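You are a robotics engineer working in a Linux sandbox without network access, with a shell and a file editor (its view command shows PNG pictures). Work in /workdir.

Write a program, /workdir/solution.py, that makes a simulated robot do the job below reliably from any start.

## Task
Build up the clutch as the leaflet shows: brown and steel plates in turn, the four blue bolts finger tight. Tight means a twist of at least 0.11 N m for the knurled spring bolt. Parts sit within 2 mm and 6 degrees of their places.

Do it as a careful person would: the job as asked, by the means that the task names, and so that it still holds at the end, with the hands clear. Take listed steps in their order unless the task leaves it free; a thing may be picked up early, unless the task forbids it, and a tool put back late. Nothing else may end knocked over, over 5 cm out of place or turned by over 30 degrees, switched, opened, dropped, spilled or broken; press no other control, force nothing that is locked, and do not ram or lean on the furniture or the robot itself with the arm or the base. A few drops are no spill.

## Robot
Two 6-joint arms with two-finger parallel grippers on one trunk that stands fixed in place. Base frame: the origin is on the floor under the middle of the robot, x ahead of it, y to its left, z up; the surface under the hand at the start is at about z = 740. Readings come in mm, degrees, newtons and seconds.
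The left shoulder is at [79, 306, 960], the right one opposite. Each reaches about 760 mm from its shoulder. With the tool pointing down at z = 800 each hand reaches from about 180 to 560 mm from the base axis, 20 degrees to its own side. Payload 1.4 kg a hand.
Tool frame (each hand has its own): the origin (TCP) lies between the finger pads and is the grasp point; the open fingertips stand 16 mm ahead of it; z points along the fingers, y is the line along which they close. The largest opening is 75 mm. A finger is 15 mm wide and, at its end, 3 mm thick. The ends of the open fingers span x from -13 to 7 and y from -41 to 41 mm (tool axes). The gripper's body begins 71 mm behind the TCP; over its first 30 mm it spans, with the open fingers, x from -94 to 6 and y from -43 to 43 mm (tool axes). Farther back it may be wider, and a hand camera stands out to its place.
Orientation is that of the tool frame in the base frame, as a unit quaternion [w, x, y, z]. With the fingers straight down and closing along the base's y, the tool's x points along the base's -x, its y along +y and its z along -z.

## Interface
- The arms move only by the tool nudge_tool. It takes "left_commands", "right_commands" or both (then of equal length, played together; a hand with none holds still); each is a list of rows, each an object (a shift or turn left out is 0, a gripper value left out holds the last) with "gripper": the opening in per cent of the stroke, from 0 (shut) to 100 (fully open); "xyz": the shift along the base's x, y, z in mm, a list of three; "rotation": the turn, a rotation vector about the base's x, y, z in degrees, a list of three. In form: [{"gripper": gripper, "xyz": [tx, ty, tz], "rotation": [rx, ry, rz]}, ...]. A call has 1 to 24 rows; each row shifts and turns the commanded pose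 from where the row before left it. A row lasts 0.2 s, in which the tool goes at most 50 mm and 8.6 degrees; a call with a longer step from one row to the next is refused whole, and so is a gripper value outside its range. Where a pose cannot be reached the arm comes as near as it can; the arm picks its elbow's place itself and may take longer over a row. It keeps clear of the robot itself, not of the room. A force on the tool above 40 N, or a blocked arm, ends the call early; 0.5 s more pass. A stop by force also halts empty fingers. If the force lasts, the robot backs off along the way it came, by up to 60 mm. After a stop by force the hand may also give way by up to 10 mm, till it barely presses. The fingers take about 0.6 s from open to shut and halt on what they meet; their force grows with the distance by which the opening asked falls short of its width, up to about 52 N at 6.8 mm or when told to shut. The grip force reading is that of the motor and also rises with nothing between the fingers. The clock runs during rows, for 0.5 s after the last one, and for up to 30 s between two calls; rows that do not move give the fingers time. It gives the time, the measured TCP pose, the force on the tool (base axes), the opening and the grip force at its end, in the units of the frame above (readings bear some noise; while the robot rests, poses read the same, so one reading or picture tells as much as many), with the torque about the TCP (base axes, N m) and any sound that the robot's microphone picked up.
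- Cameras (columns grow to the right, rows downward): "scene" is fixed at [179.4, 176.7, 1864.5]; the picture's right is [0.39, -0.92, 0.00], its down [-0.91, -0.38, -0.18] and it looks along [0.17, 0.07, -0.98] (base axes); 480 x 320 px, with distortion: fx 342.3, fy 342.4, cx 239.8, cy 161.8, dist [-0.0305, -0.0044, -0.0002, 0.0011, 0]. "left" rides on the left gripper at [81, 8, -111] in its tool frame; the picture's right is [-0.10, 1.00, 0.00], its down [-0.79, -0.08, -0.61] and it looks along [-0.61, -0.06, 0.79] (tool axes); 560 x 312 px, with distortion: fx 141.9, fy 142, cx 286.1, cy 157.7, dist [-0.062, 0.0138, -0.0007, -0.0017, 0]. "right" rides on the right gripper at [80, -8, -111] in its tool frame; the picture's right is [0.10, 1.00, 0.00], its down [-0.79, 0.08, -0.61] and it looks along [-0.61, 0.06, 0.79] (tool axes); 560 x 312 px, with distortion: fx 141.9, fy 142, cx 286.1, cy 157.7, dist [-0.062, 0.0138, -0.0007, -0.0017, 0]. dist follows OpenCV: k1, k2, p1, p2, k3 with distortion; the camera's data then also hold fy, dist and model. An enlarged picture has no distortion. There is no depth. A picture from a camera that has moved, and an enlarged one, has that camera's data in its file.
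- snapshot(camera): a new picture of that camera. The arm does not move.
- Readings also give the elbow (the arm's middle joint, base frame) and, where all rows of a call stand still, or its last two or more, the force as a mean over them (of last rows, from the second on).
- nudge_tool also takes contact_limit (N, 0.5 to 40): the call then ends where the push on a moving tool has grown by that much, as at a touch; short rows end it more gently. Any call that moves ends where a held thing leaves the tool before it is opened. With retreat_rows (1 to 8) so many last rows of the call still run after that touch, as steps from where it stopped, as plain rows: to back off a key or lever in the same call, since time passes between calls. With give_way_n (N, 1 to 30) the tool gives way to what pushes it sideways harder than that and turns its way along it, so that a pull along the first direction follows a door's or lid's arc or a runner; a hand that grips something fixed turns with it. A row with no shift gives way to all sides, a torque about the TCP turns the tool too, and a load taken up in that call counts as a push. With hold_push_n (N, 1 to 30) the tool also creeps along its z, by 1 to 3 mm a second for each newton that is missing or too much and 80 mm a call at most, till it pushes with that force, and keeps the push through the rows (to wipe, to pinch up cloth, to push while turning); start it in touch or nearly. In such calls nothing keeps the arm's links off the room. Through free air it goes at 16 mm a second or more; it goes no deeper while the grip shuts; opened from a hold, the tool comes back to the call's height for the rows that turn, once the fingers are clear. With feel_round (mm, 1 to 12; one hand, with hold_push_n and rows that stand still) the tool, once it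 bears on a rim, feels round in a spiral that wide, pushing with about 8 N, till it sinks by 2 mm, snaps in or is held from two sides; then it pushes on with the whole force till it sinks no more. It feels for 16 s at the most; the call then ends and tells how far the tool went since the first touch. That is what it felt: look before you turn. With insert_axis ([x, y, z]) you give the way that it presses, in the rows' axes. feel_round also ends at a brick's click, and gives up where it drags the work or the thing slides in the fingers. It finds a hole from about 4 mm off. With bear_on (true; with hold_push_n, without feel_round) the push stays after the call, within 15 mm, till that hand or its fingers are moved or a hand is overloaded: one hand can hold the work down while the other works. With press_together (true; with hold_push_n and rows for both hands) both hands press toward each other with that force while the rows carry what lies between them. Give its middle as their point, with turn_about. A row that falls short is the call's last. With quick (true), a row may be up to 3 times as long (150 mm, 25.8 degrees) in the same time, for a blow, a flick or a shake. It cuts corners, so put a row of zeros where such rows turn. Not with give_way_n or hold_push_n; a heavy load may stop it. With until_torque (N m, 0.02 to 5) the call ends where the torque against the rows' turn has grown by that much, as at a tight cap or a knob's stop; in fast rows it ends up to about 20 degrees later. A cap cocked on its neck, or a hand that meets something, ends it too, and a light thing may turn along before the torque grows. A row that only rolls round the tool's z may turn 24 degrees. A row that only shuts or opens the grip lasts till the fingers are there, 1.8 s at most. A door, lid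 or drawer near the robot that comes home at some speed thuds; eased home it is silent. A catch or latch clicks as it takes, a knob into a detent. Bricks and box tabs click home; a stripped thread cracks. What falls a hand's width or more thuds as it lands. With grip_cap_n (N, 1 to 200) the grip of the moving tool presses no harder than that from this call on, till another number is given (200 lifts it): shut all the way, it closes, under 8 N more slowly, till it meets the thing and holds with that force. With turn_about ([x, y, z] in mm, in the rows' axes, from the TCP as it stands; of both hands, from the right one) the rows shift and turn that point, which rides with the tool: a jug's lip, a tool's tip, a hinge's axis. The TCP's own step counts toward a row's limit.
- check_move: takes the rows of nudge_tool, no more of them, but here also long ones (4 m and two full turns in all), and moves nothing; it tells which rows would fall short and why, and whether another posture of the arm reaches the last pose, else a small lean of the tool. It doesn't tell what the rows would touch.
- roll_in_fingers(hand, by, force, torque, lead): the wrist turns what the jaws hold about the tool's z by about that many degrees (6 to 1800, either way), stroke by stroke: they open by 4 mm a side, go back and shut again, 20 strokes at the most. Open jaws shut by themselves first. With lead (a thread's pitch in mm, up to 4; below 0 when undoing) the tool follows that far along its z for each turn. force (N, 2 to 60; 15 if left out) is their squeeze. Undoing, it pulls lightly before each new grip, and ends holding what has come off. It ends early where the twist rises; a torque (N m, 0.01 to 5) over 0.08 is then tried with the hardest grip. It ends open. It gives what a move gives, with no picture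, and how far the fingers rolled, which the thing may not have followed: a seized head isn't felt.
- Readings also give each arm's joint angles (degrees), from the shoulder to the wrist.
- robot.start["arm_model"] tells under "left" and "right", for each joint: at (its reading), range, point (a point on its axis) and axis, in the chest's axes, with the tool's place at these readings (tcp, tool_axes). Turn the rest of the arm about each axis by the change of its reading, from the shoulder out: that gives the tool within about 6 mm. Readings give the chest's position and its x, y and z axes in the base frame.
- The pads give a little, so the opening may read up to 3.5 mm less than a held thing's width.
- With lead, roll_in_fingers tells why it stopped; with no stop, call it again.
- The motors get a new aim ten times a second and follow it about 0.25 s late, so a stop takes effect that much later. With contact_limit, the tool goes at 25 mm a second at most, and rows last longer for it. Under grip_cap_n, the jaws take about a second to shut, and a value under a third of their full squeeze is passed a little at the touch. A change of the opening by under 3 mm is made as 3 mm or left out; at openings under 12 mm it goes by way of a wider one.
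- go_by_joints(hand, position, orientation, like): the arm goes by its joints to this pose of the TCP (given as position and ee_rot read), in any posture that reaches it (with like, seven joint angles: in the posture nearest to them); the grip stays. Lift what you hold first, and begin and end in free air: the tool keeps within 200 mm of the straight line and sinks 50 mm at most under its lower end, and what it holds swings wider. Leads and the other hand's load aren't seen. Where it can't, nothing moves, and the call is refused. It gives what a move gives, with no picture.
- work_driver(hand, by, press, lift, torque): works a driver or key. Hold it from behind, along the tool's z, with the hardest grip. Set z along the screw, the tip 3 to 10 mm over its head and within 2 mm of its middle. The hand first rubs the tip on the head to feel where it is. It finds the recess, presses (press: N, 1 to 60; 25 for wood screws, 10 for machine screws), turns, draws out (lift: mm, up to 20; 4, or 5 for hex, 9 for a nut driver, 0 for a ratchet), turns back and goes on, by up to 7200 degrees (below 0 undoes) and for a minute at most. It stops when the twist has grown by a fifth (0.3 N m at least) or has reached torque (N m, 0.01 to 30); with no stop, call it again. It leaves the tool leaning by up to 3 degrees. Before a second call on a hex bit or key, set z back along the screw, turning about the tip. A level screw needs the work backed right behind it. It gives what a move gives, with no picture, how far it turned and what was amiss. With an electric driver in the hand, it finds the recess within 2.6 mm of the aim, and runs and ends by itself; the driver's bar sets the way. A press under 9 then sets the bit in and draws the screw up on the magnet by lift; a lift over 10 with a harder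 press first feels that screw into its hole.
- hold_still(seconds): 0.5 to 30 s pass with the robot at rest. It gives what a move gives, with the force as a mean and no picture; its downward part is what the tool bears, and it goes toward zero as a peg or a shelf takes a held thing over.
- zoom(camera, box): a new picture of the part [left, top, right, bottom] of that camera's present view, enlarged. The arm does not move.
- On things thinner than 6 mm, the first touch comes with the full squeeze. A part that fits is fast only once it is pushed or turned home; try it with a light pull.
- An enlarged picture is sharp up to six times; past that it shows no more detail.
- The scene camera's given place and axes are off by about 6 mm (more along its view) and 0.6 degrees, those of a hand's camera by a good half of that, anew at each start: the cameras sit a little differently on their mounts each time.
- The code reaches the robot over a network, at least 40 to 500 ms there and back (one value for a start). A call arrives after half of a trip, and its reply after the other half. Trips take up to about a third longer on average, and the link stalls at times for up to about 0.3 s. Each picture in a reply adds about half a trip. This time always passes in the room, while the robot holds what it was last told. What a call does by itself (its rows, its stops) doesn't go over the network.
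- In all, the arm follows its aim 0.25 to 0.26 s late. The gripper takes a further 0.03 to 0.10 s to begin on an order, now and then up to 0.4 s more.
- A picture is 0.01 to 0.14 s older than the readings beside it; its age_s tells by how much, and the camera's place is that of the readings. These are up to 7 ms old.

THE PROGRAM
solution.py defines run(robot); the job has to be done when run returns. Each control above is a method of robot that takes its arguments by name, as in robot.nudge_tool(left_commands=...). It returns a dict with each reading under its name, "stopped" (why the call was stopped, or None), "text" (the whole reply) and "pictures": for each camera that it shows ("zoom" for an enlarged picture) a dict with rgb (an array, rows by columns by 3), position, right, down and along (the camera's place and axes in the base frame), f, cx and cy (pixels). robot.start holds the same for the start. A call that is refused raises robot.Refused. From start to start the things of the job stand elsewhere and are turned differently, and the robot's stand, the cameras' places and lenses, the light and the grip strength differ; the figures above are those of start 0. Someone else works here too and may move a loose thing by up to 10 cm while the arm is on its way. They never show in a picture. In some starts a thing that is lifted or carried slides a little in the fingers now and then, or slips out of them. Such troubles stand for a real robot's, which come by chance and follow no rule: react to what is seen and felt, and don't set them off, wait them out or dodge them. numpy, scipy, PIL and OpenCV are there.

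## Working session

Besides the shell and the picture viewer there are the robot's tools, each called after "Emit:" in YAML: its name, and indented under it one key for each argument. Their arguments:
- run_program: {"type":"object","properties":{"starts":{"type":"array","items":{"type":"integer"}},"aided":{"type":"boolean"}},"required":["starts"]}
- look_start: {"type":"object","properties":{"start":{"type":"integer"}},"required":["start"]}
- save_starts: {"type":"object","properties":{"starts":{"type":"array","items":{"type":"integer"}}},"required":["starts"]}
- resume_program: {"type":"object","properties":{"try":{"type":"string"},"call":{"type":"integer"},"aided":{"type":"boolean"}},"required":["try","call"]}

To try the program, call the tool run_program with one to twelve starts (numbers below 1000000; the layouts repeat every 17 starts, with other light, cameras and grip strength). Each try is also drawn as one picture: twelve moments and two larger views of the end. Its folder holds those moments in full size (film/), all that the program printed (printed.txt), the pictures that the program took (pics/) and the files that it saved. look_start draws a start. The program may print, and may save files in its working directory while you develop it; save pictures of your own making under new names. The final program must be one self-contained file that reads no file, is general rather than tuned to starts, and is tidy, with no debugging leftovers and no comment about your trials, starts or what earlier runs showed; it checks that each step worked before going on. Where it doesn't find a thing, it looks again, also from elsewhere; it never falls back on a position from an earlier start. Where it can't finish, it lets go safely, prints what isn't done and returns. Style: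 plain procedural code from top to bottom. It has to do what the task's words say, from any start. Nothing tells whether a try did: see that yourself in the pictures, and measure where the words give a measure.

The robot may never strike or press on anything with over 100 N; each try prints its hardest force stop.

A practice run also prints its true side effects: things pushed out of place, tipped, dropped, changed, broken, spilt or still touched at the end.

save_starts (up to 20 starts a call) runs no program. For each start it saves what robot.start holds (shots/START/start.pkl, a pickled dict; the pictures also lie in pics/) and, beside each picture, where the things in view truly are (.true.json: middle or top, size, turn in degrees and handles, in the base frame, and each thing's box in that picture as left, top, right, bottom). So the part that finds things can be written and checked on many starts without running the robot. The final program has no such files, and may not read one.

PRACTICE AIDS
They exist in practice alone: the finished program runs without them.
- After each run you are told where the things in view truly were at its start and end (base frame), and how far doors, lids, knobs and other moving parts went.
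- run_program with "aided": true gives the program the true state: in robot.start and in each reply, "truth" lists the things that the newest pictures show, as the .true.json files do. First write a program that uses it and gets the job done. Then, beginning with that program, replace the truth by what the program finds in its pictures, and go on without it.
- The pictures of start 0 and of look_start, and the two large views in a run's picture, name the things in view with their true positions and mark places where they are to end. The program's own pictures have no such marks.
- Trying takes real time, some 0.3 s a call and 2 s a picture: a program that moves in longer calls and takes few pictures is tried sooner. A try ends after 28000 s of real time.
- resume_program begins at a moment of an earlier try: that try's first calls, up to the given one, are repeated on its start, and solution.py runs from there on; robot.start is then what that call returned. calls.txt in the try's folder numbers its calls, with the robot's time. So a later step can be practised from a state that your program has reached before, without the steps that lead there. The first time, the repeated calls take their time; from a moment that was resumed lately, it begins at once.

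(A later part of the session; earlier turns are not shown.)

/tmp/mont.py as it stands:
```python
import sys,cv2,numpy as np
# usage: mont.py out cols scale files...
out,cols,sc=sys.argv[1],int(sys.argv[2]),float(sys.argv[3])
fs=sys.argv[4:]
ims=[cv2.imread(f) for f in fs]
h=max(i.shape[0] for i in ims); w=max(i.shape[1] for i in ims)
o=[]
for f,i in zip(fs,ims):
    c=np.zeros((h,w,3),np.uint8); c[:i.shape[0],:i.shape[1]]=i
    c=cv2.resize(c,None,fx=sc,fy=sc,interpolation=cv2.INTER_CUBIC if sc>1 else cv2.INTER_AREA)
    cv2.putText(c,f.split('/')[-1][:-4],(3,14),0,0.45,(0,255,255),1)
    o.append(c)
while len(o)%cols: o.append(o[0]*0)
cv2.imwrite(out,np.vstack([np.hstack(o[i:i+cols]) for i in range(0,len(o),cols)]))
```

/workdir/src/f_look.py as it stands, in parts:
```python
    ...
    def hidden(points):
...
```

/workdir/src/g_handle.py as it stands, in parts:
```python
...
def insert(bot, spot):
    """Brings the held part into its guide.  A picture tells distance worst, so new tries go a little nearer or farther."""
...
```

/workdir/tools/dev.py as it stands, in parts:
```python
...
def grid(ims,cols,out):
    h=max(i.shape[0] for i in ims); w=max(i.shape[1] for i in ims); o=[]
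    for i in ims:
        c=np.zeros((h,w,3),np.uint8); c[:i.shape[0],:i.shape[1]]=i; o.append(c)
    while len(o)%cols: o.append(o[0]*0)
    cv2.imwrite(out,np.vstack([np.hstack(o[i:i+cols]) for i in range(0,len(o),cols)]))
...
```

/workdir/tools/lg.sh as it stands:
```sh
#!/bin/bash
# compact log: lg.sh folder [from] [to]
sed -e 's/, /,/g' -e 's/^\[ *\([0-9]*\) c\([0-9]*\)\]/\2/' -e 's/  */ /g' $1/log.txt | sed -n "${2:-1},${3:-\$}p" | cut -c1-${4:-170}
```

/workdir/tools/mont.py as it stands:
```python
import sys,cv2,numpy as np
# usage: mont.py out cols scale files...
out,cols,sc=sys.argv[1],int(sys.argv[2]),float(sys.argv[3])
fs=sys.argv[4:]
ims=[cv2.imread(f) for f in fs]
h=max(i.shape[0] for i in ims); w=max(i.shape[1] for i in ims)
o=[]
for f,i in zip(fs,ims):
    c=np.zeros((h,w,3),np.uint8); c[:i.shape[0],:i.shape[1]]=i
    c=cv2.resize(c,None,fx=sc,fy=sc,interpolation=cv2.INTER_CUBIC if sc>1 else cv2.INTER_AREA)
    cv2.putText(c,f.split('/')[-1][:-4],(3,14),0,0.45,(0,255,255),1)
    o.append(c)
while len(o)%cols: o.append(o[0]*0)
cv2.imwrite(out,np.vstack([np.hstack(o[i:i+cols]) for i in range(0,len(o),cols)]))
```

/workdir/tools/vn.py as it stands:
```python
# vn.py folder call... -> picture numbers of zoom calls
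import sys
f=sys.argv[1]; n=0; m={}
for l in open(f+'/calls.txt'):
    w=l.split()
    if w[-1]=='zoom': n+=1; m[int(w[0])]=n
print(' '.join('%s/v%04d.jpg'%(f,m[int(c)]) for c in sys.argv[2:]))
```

Emit:
run_program:
  starts: [0,2,16]
  aided: true

```text
start 0: the program ran to its end; ended at 220 s after 167 calls; force stops 0; side effects: none; picture: runs/024_start0/film.png
truly, at the start (base frame, mm): clutch basket on its stand middle [499.0, 291.0, 773.0], turned -92.0 degrees; brown friction plate middle [469.0, 674.0, 752.0], turned -68.0 degrees; steel drive plate middle [477.0, 47.0, 752.0], turned -90.0 degrees; brown friction plate middle [468.0, 520.0, 752.0], turned -68.0 degrees; steel drive plate middle [323.0, 47.0, 752.0], turned -90.0 degrees; brown friction plate middle [315.0, 675.0, 752.0], turned -68.0 degrees; steel drive plate middle [323.0, -107.0, 752.0], turned -90.0 degrees; brown friction plate middle [314.0, 521.0, 752.0], turned -68.0 degrees; clutch push rod middle [271.0, 372.0, 762.0], turned -97.0 degrees; clutch pusher middle [264.0, 321.0, 754.0], turned -97.0 degrees; needle thrust bearing middle [258.0, 269.0, 752.0], turned -97.0 degrees; thrust washer middle [251.0, 217.0, 752.0], turned -97.0 degrees; red pressure plate middle [477.0, -107.0, 761.0], turned -90.0 degrees; clutch spring middle [358.0, 361.0, 759.0], turned -97.0 degrees; clutch spring middle [352.0, 310.0, 759.0], turned -97.0 degrees; clutch spring middle [345.0, 258.0, 759.0], turned -97.0 degrees
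truly, at the end (base frame, mm): clutch basket on its stand middle [499.0, 292.0, 773.0], turned -92.0 degrees; brown friction plate middle [469.0, 674.0, 752.0], turned -68.0 degrees; steel drive plate middle [477.0, 47.0, 752.0], turned -90.0 degrees; brown friction plate middle [468.0, 520.0, 752.0], turned -68.0 degrees; steel drive plate middle [323.0, 47.0, 752.0], turned -90.0 degrees; brown friction plate middle [315.0, 675.0, 752.0], turned -68.0 degrees; steel drive plate middle [323.0, -107.0, 752.0], turned -90.0 degrees; brown friction plate middle [314.0, 521.0, 752.0], turned -68.0 degrees; clutch pusher middle [264.0, 321.0, 754.0], turned -97.0 degrees; needle thrust bearing middle [258.0, 269.0, 752.0], turned -97.0 degrees; thrust washer middle [251.0, 217.0, 752.0], turned -97.0 degrees; red pressure plate middle [477.0, -107.0, 761.0], turned -90.0 degrees; clutch spring middle [358.0, 361.0, 759.0], turned -97.0 degrees; clutch spring middle [352.0, 310.0, 759.0], turned -97.0 degrees; clutch spring middle [345.0, 258.0, 759.0], turned -97.0 degrees; clutch spring middle [339.0, 206.0, 759.0], turned -97.0 degrees

start 2: the program ran to its end; ended at 236 s after 167 calls; force stops 0; side effects: none; picture: runs/024_start2/film.png
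truly, at the start (base frame, mm): clutch basket on its stand middle [590.0, 79.0, 773.0], turned -92.0 degrees; brown friction plate middle [584.0, 459.0, 752.0], turned -62.0 degrees; steel drive plate middle [577.0, -153.0, 752.0], turned -90.0 degrees; brown friction plate middle [598.0, 306.0, 752.0], turned -62.0 degrees; steel drive plate middle [423.0, -153.0, 752.0], turned -90.0 degrees; brown friction plate middle [430.0, 445.0, 752.0], turned -62.0 degrees; steel drive plate middle [423.0, -307.0, 752.0], turned -90.0 degrees; brown friction plate middle [444.0, 292.0, 752.0], turned -62.0 degrees; clutch push rod middle [359.0, 143.0, 762.0], turned -93.0 degrees; clutch pusher middle [357.0, 91.0, 754.0], turned -93.0 degrees; needle thrust bearing middle [354.0, 39.0, 752.0], turned -93.0 degrees; thrust washer middle [352.0, -13.0, 752.0], turned -93.0 degrees; red pressure plate middle [577.0, -307.0, 761.0], turned -90.0 degrees; clutch spring middle [456.0, 158.0, 759.0], turned 66.0 degrees; clutch spring middle [458.0, 73.0, 759.0], turned 35.0 degrees; clutch spring middle [442.0, 35.0, 759.0], turned -93.0 degrees
truly, at the end (base frame, mm): clutch basket on its stand middle [590.0, 79.0, 773.0], turned -92.0 degrees; brown friction plate middle [584.0, 459.0, 752.0], turned -62.0 degrees; steel drive plate middle [577.0, -153.0, 752.0], turned -90.0 degrees; brown friction plate middle [598.0, 306.0, 752.0], turned -62.0 degrees; steel drive plate middle [423.0, -153.0, 752.0], turned -90.0 degrees; brown friction plate middle [430.0, 445.0, 752.0], turned -62.0 degrees; steel drive plate middle [423.0, -307.0, 752.0], turned -90.0 degrees; brown friction plate middle [444.0, 292.0, 752.0], turned -62.0 degrees; clutch pusher middle [357.0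, 92.0, 754.0], turned -93.0 degrees; needle thrust bearing middle [355.0, 40.0, 752.0], turned -93.0 degrees; thrust washer middle [352.0, -12.0, 752.0], turned -93.0 degrees; red pressure plate middle [577.0, -307.0, 761.0], turned -90.0 degrees; clutch spring middle [457.0, 157.0, 759.0], turned 66.0 degrees; clutch spring middle [459.0, 73.0, 759.0], turned 35.0 degrees; clutch spring middle [443.0, 35.0, 759.0], turned -93.0 degrees; clutch spring middle [454.0, -2.0, 759.0], turned 75.0 degrees

start 16: the program ran to its end; ended at 115 s after 104 calls; force stops 0; side effects: none; picture: runs/024_start16/film.png
truly, at the start (base frame, mm): clutch basket on its stand middle [639.0, 27.0, 773.0], turned -86.0 degrees; brown friction plate middle [662.0, 422.0, 752.0], turned -68.0 degrees; steel drive plate middle [627.0, -203.0, 752.0], turned -90.0 degrees; brown friction plate middle [659.0, 268.0, 752.0], turned -68.0 degrees; steel drive plate middle [473.0, -203.0, 752.0], turned -90.0 degrees; brown friction plate middle [508.0, 425.0, 752.0], turned -68.0 degrees; steel drive plate middle [473.0, -357.0, 752.0], turned -90.0 degrees; brown friction plate middle [505.0, 271.0, 752.0], turned -68.0 degrees; clutch pusher middle [423.0, 45.0, 754.0], turned -92.0 degrees; needle thrust bearing middle [421.0, -7.0, 752.0], turned -92.0 degrees; thrust washer middle [420.0, -59.0, 752.0], turned -92.0 degrees; red pressure plate middle [627.0, -357.0, 761.0], turned -90.0 degrees; clutch spring middle [512.0, 94.0, 759.0], turned -92.0 degrees; clutch spring middle [675.0, -88.0, 755.0], turned -126.0 degrees; clutch spring middle [521.0, 2.0, 759.0], turned 32.0 degrees; clutch spring middle [508.0, -62.0, 759.0], turned -92.0 degrees
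truly, at the end (base frame, mm): clutch basket on its stand middle [639.0, 27.0, 773.0], turned -86.0 degrees; brown friction plate middle [662.0, 422.0, 752.0], turned -68.0 degrees; steel drive plate middle [627.0, -203.0, 752.0], turned -90.0 degrees; brown friction plate middle [659.0, 268.0, 752.0], turned -68.0 degrees; steel drive plate middle [473.0, -203.0, 752.0], turned -90.0 degrees; brown friction plate middle [508.0, 425.0, 752.0], turned -68.0 degrees; steel drive plate middle [473.0, -357.0, 752.0], turned -90.0 degrees; brown friction plate middle [505.0, 271.0, 752.0], turned -68.0 degrees; clutch pusher middle [423.0, 44.0, 754.0], turned -92.0 degrees; needle thrust bearing middle [422.0, -7.0, 752.0], turned -92.0 degrees; thrust washer middle [420.0, -59.0, 752.0], turned -92.0 degrees; red pressure plate middle [627.0, -357.0, 761.0], turned -90.0 degrees; clutch spring middle [513.0, 94.0, 759.0], turned -92.0 degrees; clutch spring middle [675.0, -88.0, 755.0], turned -126.0 degrees; clutch spring middle [521.0, 1.0, 759.0], turned 32.0 degrees; clutch spring middle [508.0, -62.0, 759.0], turned -92.0 degrees
```

View /tmp/m.png

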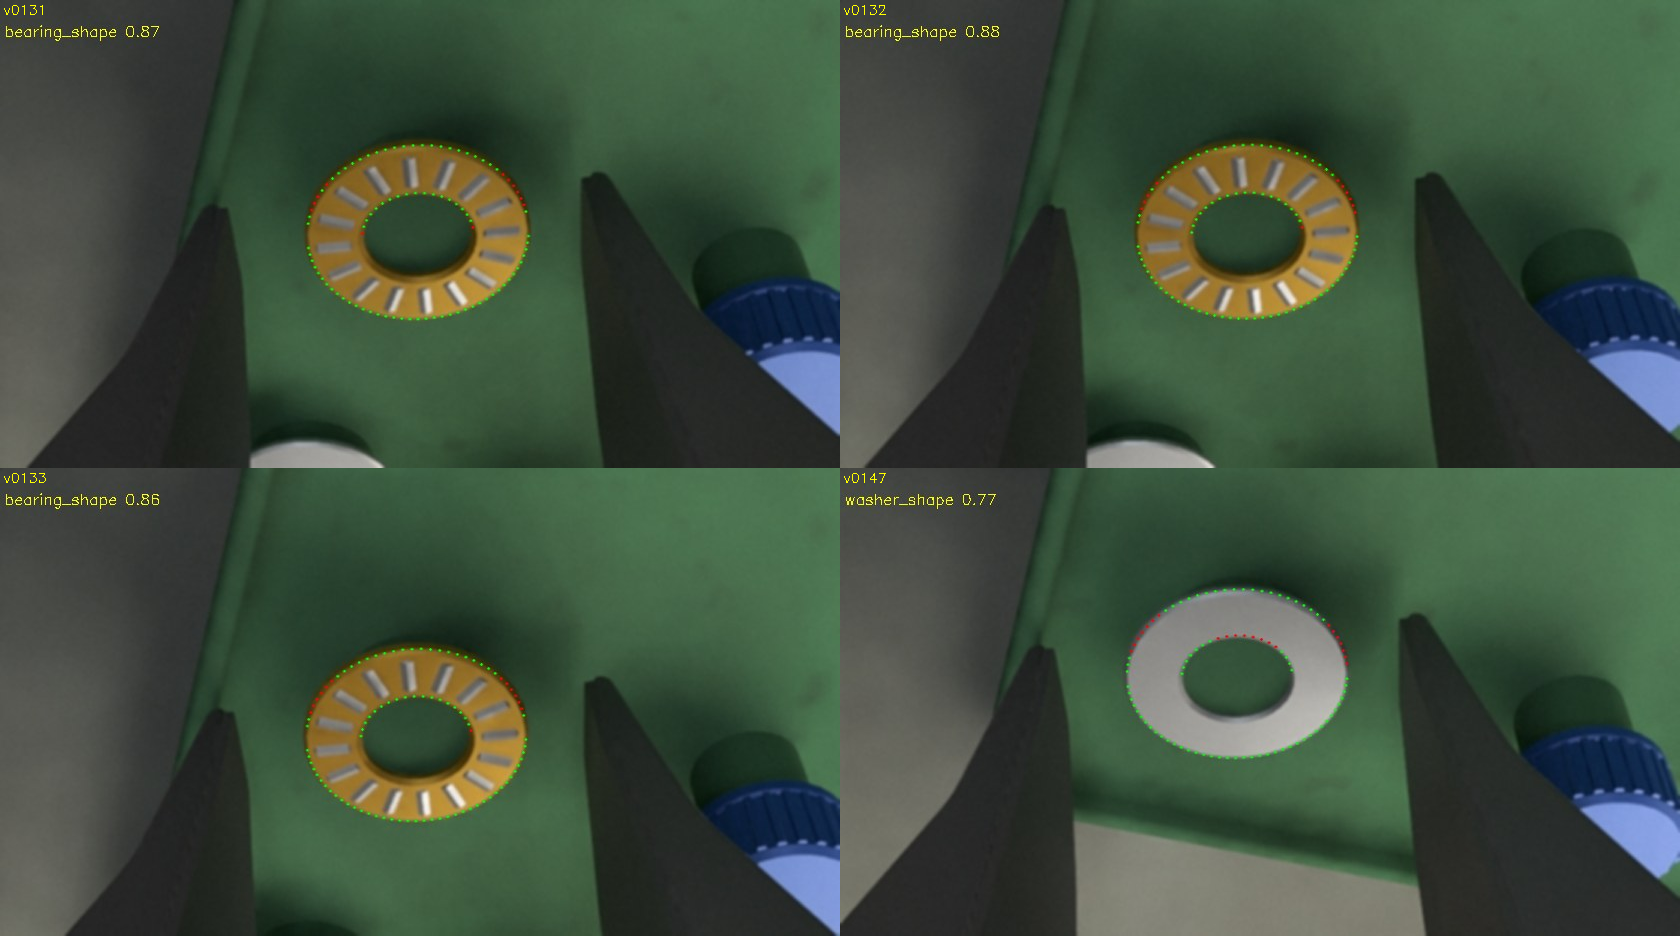

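```bash
cd /workdir && tools/lg.sh runs/024_start0 1 250 200 | grep -v -e ' basket' -e ' part' -e steer -e held | head -90
```

```text
1 mount 0.79 [4.31,-3.5,-3.11,0.13,-0.06,-0.05]
2 D 458.84 lean 20 half 60
4 found bolt 0.86 [-2.61,-5.42,-8.55,3.28,-2.47,0.0]
4 plan 20 30.05 33.18 0.0 [1.0,41.84,79.27,49.25,107.61,60.68]
8 at grasp [-0.2,-1.49,-0.89,-0.39,0.68,-0.68]
9 grip 17.8 52.0
11 in hand 0.33 [0.03,0.02,-0.03,-0.49,-0.4,-0.0] 17.8
19 lower -2.5 aside [-2.18,0.26,0.08] above -2.04 turn 1.04 [-0.1,-0.8,2.7]
21 bolt seen 0.9 [0.34,1.08,73.08,-6.61,2.14,0.0]
22 TRUE 16 []
22 pressed aside [-2.22,0.28,0.08] above -2.31 F [-1.6,-0.6,5.9] M [0.18,-0.02,0.0] 17.8
22 KEEP bolt22
24 bolt seen 0.87 [1.03,1.32,71.91,-6.2,3.47,-0.0]
25 TRUE 16 []
25 turned -12 aside [-2.47,0.3,0.12] above -2.9 F [4.1,-1.5,8.1] M [0.19,-0.07,0.06] 17.8
27 bolt seen 0.82 [1.26,1.56,72.47,-6.22,3.71,-0.0]
28 TRUE 16 []
28 pulled aside [-2.29,0.43,0.12] above -1.99 F [-7.0,-0.3,-3.7] M [0.13,-0.11,0.0] 17.8
31 bolt seen 0.76 [1.21,1.3,71.79,-4.56,4.13,0.01]
32 TRUE 16 []
32 turned -25 aside [-2.35,0.77,0.17] above -2.94 F [3.5,-2.7,7.2] M [0.15,-0.12,0.03] 17.8
34 bolt seen 0.75 [2.35,1.69,70.98,-3.53,3.44,0.01]
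35 TRUE 16 []
35 pulled aside [-2.37,0.43,0.14] above -2.94 F [-2.4,-1.3,-3.4] M [0.08,-0.09,0.01] 17.8
38 bolt seen 0.91 [1.41,0.4,72.21,-2.6,5.17,-0.0]
39 TRUE 16 []
39 turned -45 aside [-2.43,0.37,0.17] above -2.87 F [2.0,-1.3,4.9] M [0.1,-0.07,0.04] 17.8
41 bolt seen 0.94 [1.55,0.66,72.21,-2.7,5.14,-0.0]
42 TRUE 16 []
42 pulled aside [-2.46,0.51,0.16] above -2.7 F [-3.2,-0.8,-4.6] M [0.07,-0.06,0.03] 17.8
45 bolt seen 0.98 [1.34,-0.15,71.9,0.42,5.54,-0.0]
46 TRUE 16 []
46 turned -75 aside [-2.53,0.47,0.17] above -3.22 F [-2.6,-1.7,6.6] M [0.07,-0.23,0.1] 17.8
48 bolt seen 0.98 [3.57,-0.1,74.4,0.45,4.84,-0.0]
49 TRUE 16 []
49 pulled aside [-0.43,1.0,0.0] above -0.84 F [-3.5,-0.1,-1.1] M [0.02,-0.02,0.02] 17.8
52 bolt seen 0.94 [0.63,-1.01,72.22,4.65,3.64,-0.0]
53 TRUE 16 []
53 turned -120 aside [-2.64,0.31,0.06] above -2.84 F [-7.1,0.0,5.1] M [-0.05,-0.11,0.01] 17.8
55 bolt seen 0.92 [0.59,-1.14,73.29,4.54,3.87,-0.0]
56 TRUE 16 []
56 pulled aside [-1.43,0.96,-0.03] above -0.93 F [-7.4,0.0,-2.7] M [0.0,-0.06,0.05] 17.8
60 bolt seen 1.0 [-0.07,1.28,73.77,0.48,0.98,-0.0]
61 TRUE 16 []
61 axis in tool at end [0.92,-1.18,22.56] [3.55,-0.0,19.46]
63 bolt seen 0.89 [0.78,1.25,71.21,-0.83,1.04,0.0]
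64 TRUE 16 []
64 axis in tool at start [6.18,1.41,23.31]
66 turned [-6.8,-1.6,0.7] [-0.03,0.08,0.04] 18.1 14.7
70 turned [-0.5,-0.9,1.0] [-0.02,0.12,0.06] 18.1 13.9
74 turned [-6.9,-1.8,0.2] [0.01,-0.02,0.07] 18.1 14.1
76 bolt seen 1.0 [-0.24,0.11,71.83,0.58,0.62,-0.0]
77 TRUE 16 []
77 axis in tool at end [4.08,0.29,22.45] [3.55,-0.0,19.46]
79 bolt seen 0.87 [0.93,1.55,70.02,2.82,0.06,-0.0]
80 TRUE 16 []
80 axis in tool at start [6.56,0.89,25.31]
82 turned [-6.7,-1.3,-0.4] [0.0,0.01,0.04] 18.1 13.6
86 turned [-5.9,-2.1,0.5] [0.04,0.04,0.04] 18.1 13.6
90 turned [-7.5,-0.9,1.2] [-0.03,0.01,0.05] 18.1 13.9
92 bolt seen 1.0 [-0.21,-0.03,70.73,0.48,0.64,0.0]
93 TRUE 16 []
93 axis in tool at end [5.36,-0.21,24.59] [3.55,-0.0,19.46]
95 bolt seen 0.83 [0.53,0.92,69.44,3.18,-0.21,-0.0]
96 TRUE 16 []
96 axis in tool at start [7.13,0.83,25.67]
98 turned [-6.3,-1.1,-0.6] [-0.01,0.04,0.08] 18.1 13.4
102 turned [-7.2,-1.4,0.0] [0.05,-0.03,0.05] 18.1 14.0
104 bolt seen 1.0 [-0.3,0.12,70.19,0.64,0.7,0.0]
105 TRUE 16 []
128 roll ['t: 172.2','fingers rolled: 0.0','strokes: 0','stopped: the jaws are shut,and hold nothing'] [-0.04,-0.03,-0.05]
129 bolt seen 0.87 [-0.27,0.15,70.34,0.22,-0.02,-0.0]
130 TRUE 16 []
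133 cap 8 [-0.01,0.03,0.03] 40.4 []
134 cap 8 [-0.01,0.0,0.03] 39.8 []
135 cap 8 [-0.04,-0.02,0.03] 40.3 []
137 bolt seen 0.95 [0.1,0.04,69.68,-0.1,-0.1,0.0]
138 TRUE 16 []
141 cap 15 [-0.03,0.04,0.0] 0.0 []
142 cap 15 [-0.03,-0.01,0.03] 0.1 []
143 cap 15 [-0.04,-0.04,0.03] 0.1 []
145 bolt seen 0.92 [-0.38,0.11,70.43,0.14,0.79,-0.0]
146 TRUE 16 []
149 cap 25 [-0.01,0.01,0.01] 30.0 []
150 cap 25 [-0.02,-0.05,0.05] 30.1 []
151 cap 25 [-0.03,-0.05,0.03] 30.2 []
153 bolt seen 0.9 [-0.21,0.08,70.04,-0.33,0.39,0.0]
154 TRUE 16 []
157 cap 60 [-0.01,0.05,0.05] 40.1 []
158 cap 60 [-0.04,-0.01,0.01] 39.7 []
```

```bash
cd /workdir && for s in 2 16; do tools/lg.sh runs/024_start$s 1 400 150 | grep -v -e ' basket' -e ' part' -e steer -e held -e TRUE -e KEEP -e 'at grasp' -e found -e plan | head -48; echo; done
```

```text
1 mount 0.98 [-2.38,-0.58,2.18,-0.15,-0.06,-0.01]
2 D 598.93 lean 44 half 50
9 grip 18.1 59.7
11 in hand 0.71 [0.02,-0.18,-0.09,-0.84,0.72,-0.0] 18.1
25 lower -2.5 aside [-0.1,-0.83,0.02] above -0.49 turn 0.81 [3.3,-2.3,1.1]
27 lower -5.5 aside [-0.24,-2.34,0.05] above -0.07 turn 0.93 [-0.6,0.7,1.5]
33 lower -2.5 aside [-0.22,-0.02,-0.0] above -4.5 turn 0.7 [-1.8,1.7,-0.5]
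35 bolt seen 0.89 [1.13,0.56,75.03,-0.23,-0.45,0.0]
36 pressed aside [-0.49,0.06,-0.01] above -3.62 F [-5.4,2.2,0.4] M [0.03,0.03,0.06] 18.1
38 bolt seen 0.85 [0.95,0.13,72.48,-0.11,-0.02,0.0]
39 turned -12 aside [-0.35,0.12,-0.01] above -6.4 F [3.5,-4.1,2.7] M [-0.05,-0.05,0.09] 18.1
41 bolt seen 0.94 [1.06,-0.17,72.41,-0.21,-0.38,0.0]
42 turned -25 aside [-0.36,0.12,-0.01] above -6.29 F [1.0,-2.1,4.9] M [-0.11,0.07,0.11] 18.1
44 bolt seen 0.9 [1.06,-0.4,72.36,-0.54,-0.42,0.0]
45 turned -45 aside [-0.38,0.07,-0.01] above -6.44 F [1.0,-1.6,5.5] M [0.05,-0.01,0.07] 18.1
47 bolt seen 0.83 [1.47,-1.87,72.1,-0.32,-0.09,0.0]
48 turned -75 aside [-0.47,-0.42,-0.02] above -6.26 F [-2.0,-0.1,-0.1] M [-0.05,0.13,0.06] 18.1
50 bolt seen 0.9 [-0.78,-2.3,71.81,-0.37,-1.59,0.0]
51 turned -100 aside [0.18,-1.74,-0.02] above -6.69 F [-7.9,1.0,-1.6] M [-0.01,0.25,0.06] 18.1
54 bolt seen 1.0 [0.18,-1.36,71.96,-0.09,-0.05,-0.0]
55 axis in tool at end [13.71,-2.54,19.89] [7.47,-0.09,16.79]
57 bolt seen 0.96 [1.02,0.53,72.01,0.16,0.63,-0.0]
58 axis in tool at start [15.71,2.72,18.5]
60 turned [-8.6,0.6,0.4] [0.0,0.07,0.06] 17.7 14.1
64 turned [-8.8,0.7,0.0] [0.01,0.09,0.06] 18.1 16.7
68 turned [-0.3,0.7,1.4] [0.04,0.06,0.0] 0.2 0.0
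70 bolt seen 0.93 [1.98,-1.53,71.32,-0.35,-0.8,-0.0]
71 axis in tool at end [20.4,-2.22,19.02] [7.47,-0.09,16.79]
73 bolt seen 0.96 [0.66,0.35,71.63,-0.29,0.31,0.0]
74 axis in tool at start [16.73,-2.2,21.7]
75 LOST
77 bolt seen 0.91 [0.88,0.64,71.6,0.25,0.38,0.0]
79 SHORT by 26.54 ["left hand out of reach,approached as far as the arm can: row 7 (row 7: the arm can't take that pose from this posture; short by 12
79 D 557.64 lean 44 half 60
88 grip 18.1 60.3
90 in hand 0.76 [0.39,-0.32,0.12,-1.56,0.18,0.0] 18.1
100 lower -2.5 aside [0.33,0.53,-0.01] above -1.59 turn 1.34 [0.4,-1.0,1.8]
102 bolt seen 0.76 [-0.58,6.07,71.55,-0.63,0.71,-0.0]
103 pressed aside [5.81,4.51,0.02] above -8.04 F [-5.5,3.1,0.2] M [0.03,0.04,0.03] 18.1
105 bolt seen 0.83 [1.16,0.65,72.33,-0.21,0.08,-0.0]
106 turned -12 aside [-0.95,0.7,-0.03] above -5.95 F [0.5,-3.3,5.9] M [-0.37,-0.21,0.11] 17.9
108 bolt seen 0.86 [1.13,0.42,72.29,0.55,0.22,-0.0]
109 turned -25 aside [-0.68,0.62,-0.03] above -5.68 F [-1.0,-1.9,6.0] M [-0.38,-0.12,0.1] 17.9
111 bolt seen 0.92 [1.25,0.04,72.19,0.18,-0.08,-0.0]
112 turned -45 aside [-0.73,0.61,-0.02] above -6.29 F [-3.3,-0.5,7.0] M [-0.12,-0.12,0.07] 17.9
114 bolt seen 0.8 [0.85,-0.47,72.17,0.36,-0.04,-0.0]
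115 turned -75 aside [-0.8,0.19,-0.02] above -5.99 F [-8.8,2.5,3.7] M [-0.04,0.07,0.03] 17.7
117 bolt seen 0.79 [0.41,-0.11,72.3,-0.61,0.07,0.0]

1 mount 0.98 [-0.95,-0.06,-6.81,-0.03,-0.06,-0.0]
2 D 666.16 lean 52 half 25
9 grip 17.5 56.5
11 in hand 0.78 [0.06,-0.0,-0.02,0.54,0.61,-0.01] 17.5
25 lower -2.5 aside [0.3,0.49,-0.03] above -1.22 turn 0.35 [-1.0,1.2,1.4]
27 bolt seen 0.86 [-0.36,-0.71,77.8,-0.55,0.6,-0.0]
28 pressed aside [0.63,0.55,-0.04] above -1.19 F [-1.9,0.6,2.3] M [0.03,0.03,0.06] 17.5
30 bolt seen 0.85 [1.49,-0.17,77.01,1.13,0.57,0.0]
31 turned -12 aside [0.6,0.15,-0.02] above -1.93 F [-1.3,-1.2,7.2] M [0.11,0.17,0.07] 17.5
33 bolt seen 0.85 [1.1,-0.7,76.49,-0.38,0.37,0.0]
34 turned -25 aside [-0.05,0.13,-0.01] above -2.32 F [0.1,-0.2,7.2] M [0.07,0.2,0.05] 17.5
36 bolt seen 0.67 [-0.19,-0.47,76.75,-2.16,-0.31,0.0]
37 turned -50 aside [0.28,0.51,-0.03] above -2.22 F [-12.5,4.7,4.3] M [0.01,0.02,0.07] 17.5
40 bolt seen 0.66 [-3.43,-1.03,72.68,0.29,-1.45,0.0]
41 axis in tool at end [12.62,-0.77,19.68] [8.94,-0.05,17.41]
43 bolt seen 0.84 [0.89,0.42,72.44,-0.11,-0.01,-0.0]
44 axis in tool at start [21.36,0.72,17.19]
45 LOST
47 bolt seen 0.89 [0.36,-0.03,72.63,0.22,-0.76,0.0]
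49 D 617.07 lean 52 half 50
56 grip 18.5 55.6
58 in hand 0.7 [0.33,-0.09,0.43,-1.91,0.2,0.01] 18.5
74 INSERT FAILED
76 bolt seen 0.92 [1.33,1.0,81.41,-0.16,-0.36,-0.0]
77 pressed aside [0.81,0.28,-0.03] above 2.51 F [-4.6,2.5,1.2] M [0.01,0.04,0.02] 18.5
79 bolt seen 0.47 [0.18,-2.16,80.51,-0.1,3.5,-0.01]
80 turned -12 aside [-0.82,0.36,-0.01] above -6.21 F [6.1,-4.6,-2.0] M [-0.04,-0.04,0.06] 18.5
82 bolt seen 0.71 [-1.22,-3.6,72.72,-2.04,0.34,-0.0]
83 turned -25 aside [-0.75,0.17,0.0] above -6.01 F [6.0,-5.2,-2.8] M [-0.17,-0.05,0.03] 18.2
85 bolt seen 0.81 [1.01,-0.24,72.01,1.78,3.17,-0.0]
86 turned -45 aside [-0.7,-0.02,0.01] above -6.23 F [5.3,-3.8,-2.7] M [-0.13,0.15,0.05] 18.2
88 bolt seen 0.82 [0.52,-0.09,71.98,2.89,1.89,0.0]
89 turned -75 aside [-0.85,0.11,-0.01] above -6.21 F [-2.7,-1.4,-5.8] M [-0.19,0.31,0.11] 18.2
91 bolt seen 0.9 [0.43,0.14,72.5,-0.15,-0.48,0.0]
92 turned -100 aside [-0.62,-0.13,0.0] above -6.2 F [-9.0,0.9,-2.4] M [-0.02,0.35,0.05] 18.2
95 bolt seen 0.97 [-0.21,0.14,72.43,-0.23,-0.18,-0.0]
96 axis in tool at end [6.75,0.1,16.58] [7.02,0.16,16.25]
98 bolt seen 1.0 [-0.13,-0.02,72.45,-0.02,0.38,0.0]
99 axis in tool at start [20.49,4.77,20.63]
100 LOST
102 bolt seen 0.99 [-0.15,0.03,72.39,0.01,0.34,0.0]
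```

```bash
cd /workdir && python - <<'EOF'
import glob,pickle,cv2,numpy as np,sys
sys.path.insert(0,'tools')
from dev import grid
def views(folder):
    f=open(folder+'/views.pkl','rb'); V=[]
    while True:
        try: V.append(pickle.load(f))
        except EOFError: break
    Z=sorted(glob.glob(folder+'/pics/*_zoom.png'))
    return V,Z
ims=[]
for folder,calls in (('runs/024_start0',(11,22,46,61,64,105)),('runs/024_start2',None),('runs/024_start16',None)):
    V,Z=views(folder)
    if calls is None:
        calls=[int(l.split('c')[1].split(']')[0]) for l in open(folder+'/log.txt') if 'TRUE' in l]; calls=calls[0:1]+calls[3:8]
    for c in calls:
        k=[i for i,v in enumerate(V) if v['call']==c][0]
        im=cv2.imread(Z[k])[:,130:430].copy(); cv2.putText(im,'%s c%d'%(folder[-7:],c),(3,15),0,.5,(0,255,255),1); ims.append(im)
grid(ims,6,'/tmp/m.png')
EOF
```

```text
(no output)
```

View /tmp/m.png

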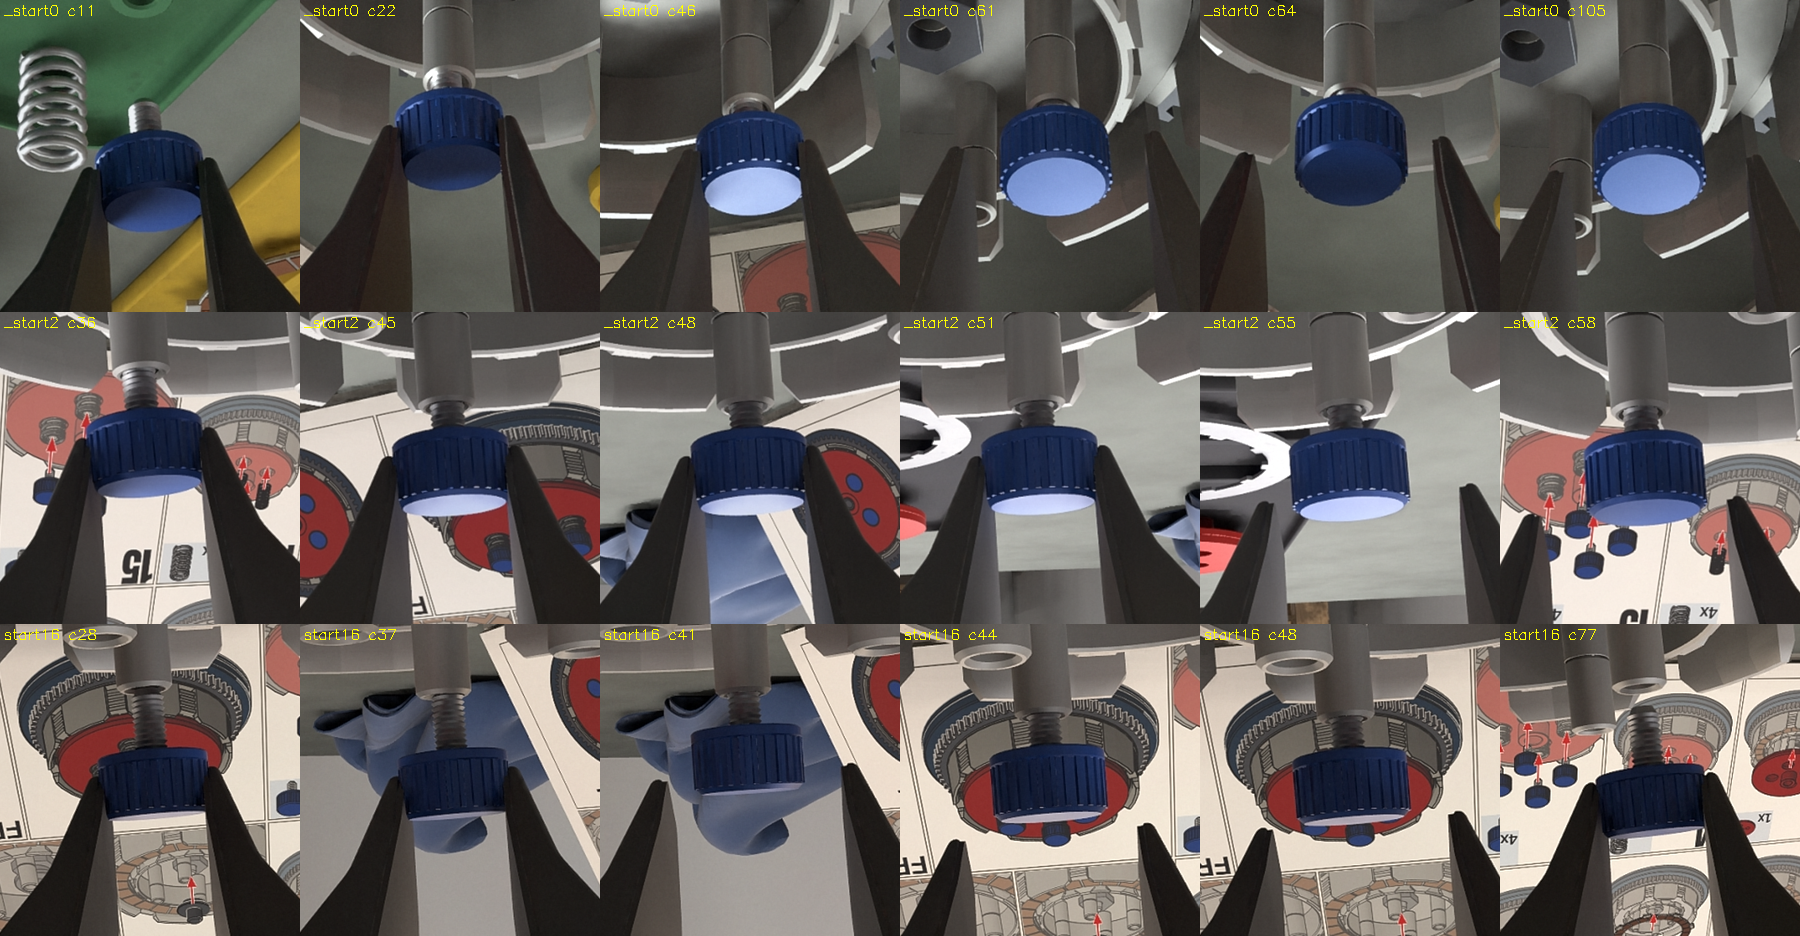

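```bash
cd /workdir
tools/lg.sh runs/024_start16 | awk '($1>=12 && $1<=26) || ($1>=58 && $1<=75)' | cut -c1-120; echo;  tools/lg.sh runs/024_start2 | awk '($1>=12 && $1<=34) || ($1>=100 && $1<=103)' | grep -v held | cut -c1-120
```

```text
13 basket 0.98
15 basket 0.87
15 held 0.78 [-0.17,-0.12,-0.4,1.03,1.33,-0.01]
15 steer 3.5 aside [-1.32,0.16,0.01] above 10.61 turn 1.05
17 basket 0.86
17 held 0.82 [-0.02,0.07,-0.27,1.21,1.76,-0.02]
17 steer 3.5 aside [-0.1,-0.25,0.01] above 4.32 turn 1.63
19 basket 0.81
19 held 0.81 [-0.15,0.04,-0.32,1.16,1.57,-0.02]
19 steer 3.5 aside [-0.4,0.81,-0.03] above 1.83 turn 0.13
21 basket 0.89
21 held 0.74 [-0.24,-0.15,-0.4,1.51,1.64,-0.02]
21 steer 3.5 aside [-0.58,-1.33,0.08] above 3.93 turn 0.37
23 basket 0.79
23 held 0.77 [-0.11,0.04,-0.29,0.94,1.84,-0.02]
23 steer 3.5 aside [0.14,0.75,-0.04] above 1.01 turn 0.17
25 basket 0.78
25 lower -2.5 aside [0.3,0.49,-0.03] above -1.22 turn 0.35 [-1.0,1.2,1.4]
58 in hand 0.7 [0.33,-0.09,0.43,-1.91,0.2,0.01] 18.5
60 basket 0.84
62 basket 0.87
62 held 0.88 [0.27,0.15,0.21,-1.56,1.47,-0.0]
62 steer 3.5 aside [0.66,-1.33,0.04] above 17.85 turn 1.19
64 basket 0.75
64 held 0.91 [0.16,-0.09,0.19,-1.41,1.22,-0.0]
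64 steer 3.5 aside [0.6,-2.49,0.09] above 8.06 turn 0.97
66 basket 0.73
66 held 0.82 [0.08,-0.27,0.25,-1.27,1.08,-0.0]
66 steer 3.5 aside [-0.14,1.0,-0.04] above -0.2 turn 0.59
68 basket 0.81
68 held 0.9 [0.24,-0.06,0.2,-1.22,1.14,-0.0]
68 steer 3.5 aside [2.44,-0.24,-0.04] above 7.28 turn 0.46
70 basket 0.5
70 held 0.92 [0.31,0.0,0.23,-1.38,0.96,-0.0]
70 steer 3.5 aside [-3.92,0.84,0.03] above 4.84 turn 1.35
72 basket 0.73
72 held 0.92 [0.39,0.02,0.23,-1.16,1.08,-0.0]
72 steer 3.5 aside [1.56,0.42,-0.05] above -0.83 turn 1.48
74 basket 0.25
74 held None [0.39,0.02,0.23,-1.16,1.08,-0.0]
74 INSERT FAILED

13 basket 0.86
15 basket 0.79
15 steer 3.5 aside [-2.28,-3.21,0.05] above 8.82 turn 1.44
17 basket 0.81
17 steer 3.5 aside [3.09,-0.18,0.05] above 9.57 turn 0.83
19 basket 0.76
19 steer 3.5 aside [0.18,-0.11,0.01] above 2.11 turn 0.67
21 basket 0.29
23 basket 0.77
23 steer 3.5 aside [-0.2,-0.46,0.01] above 2.86 turn 0.5
25 basket 0.81
25 lower -2.5 aside [-0.1,-0.83,0.02] above -0.49 turn 0.81 [3.3,-2.3,1.1]
27 basket 0.74
27 lower -5.5 aside [-0.24,-2.34,0.05] above -0.07 turn 0.93 [-0.6,0.7,1.5]
29 basket 0.78
29 steer 3.5 aside [0.03,-0.77,0.02] above 6.82 turn 0.96
31 basket 0.78
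31 steer 3.5 aside [-0.47,0.46,-0.02] above 2.83 turn 0.69
33 basket 0.77
33 lower -2.5 aside [-0.22,-0.02,-0.0] above -4.5 turn 0.7 [-1.8,1.7,-0.5]
100 basket 0.73
100 lower -2.5 aside [0.33,0.53,-0.01] above -1.59 turn 1.34 [0.4,-1.0,1.8]
102 bolt seen 0.76 [-0.58,6.07,71.55,-0.63,0.71,-0.0]
103 TRUE 16 []
103 pressed aside [5.81,4.51,0.02] above -8.04 F [-5.5,3.1,0.2] M [0.03,0.04,0.03] 18.1
103 KEEP bolt103
```

```bash
cd /workdir && python tools/mont.py /tmp/m.png 2 1 $(python tools/vn.py runs/024_start16 70 74) $(python tools/vn.py runs/024_start2 21) $(python tools/vn.py runs/022_start0 399 402) $(python tools/vn.py runs/022_start1 440)
```

```text
(no output)
```

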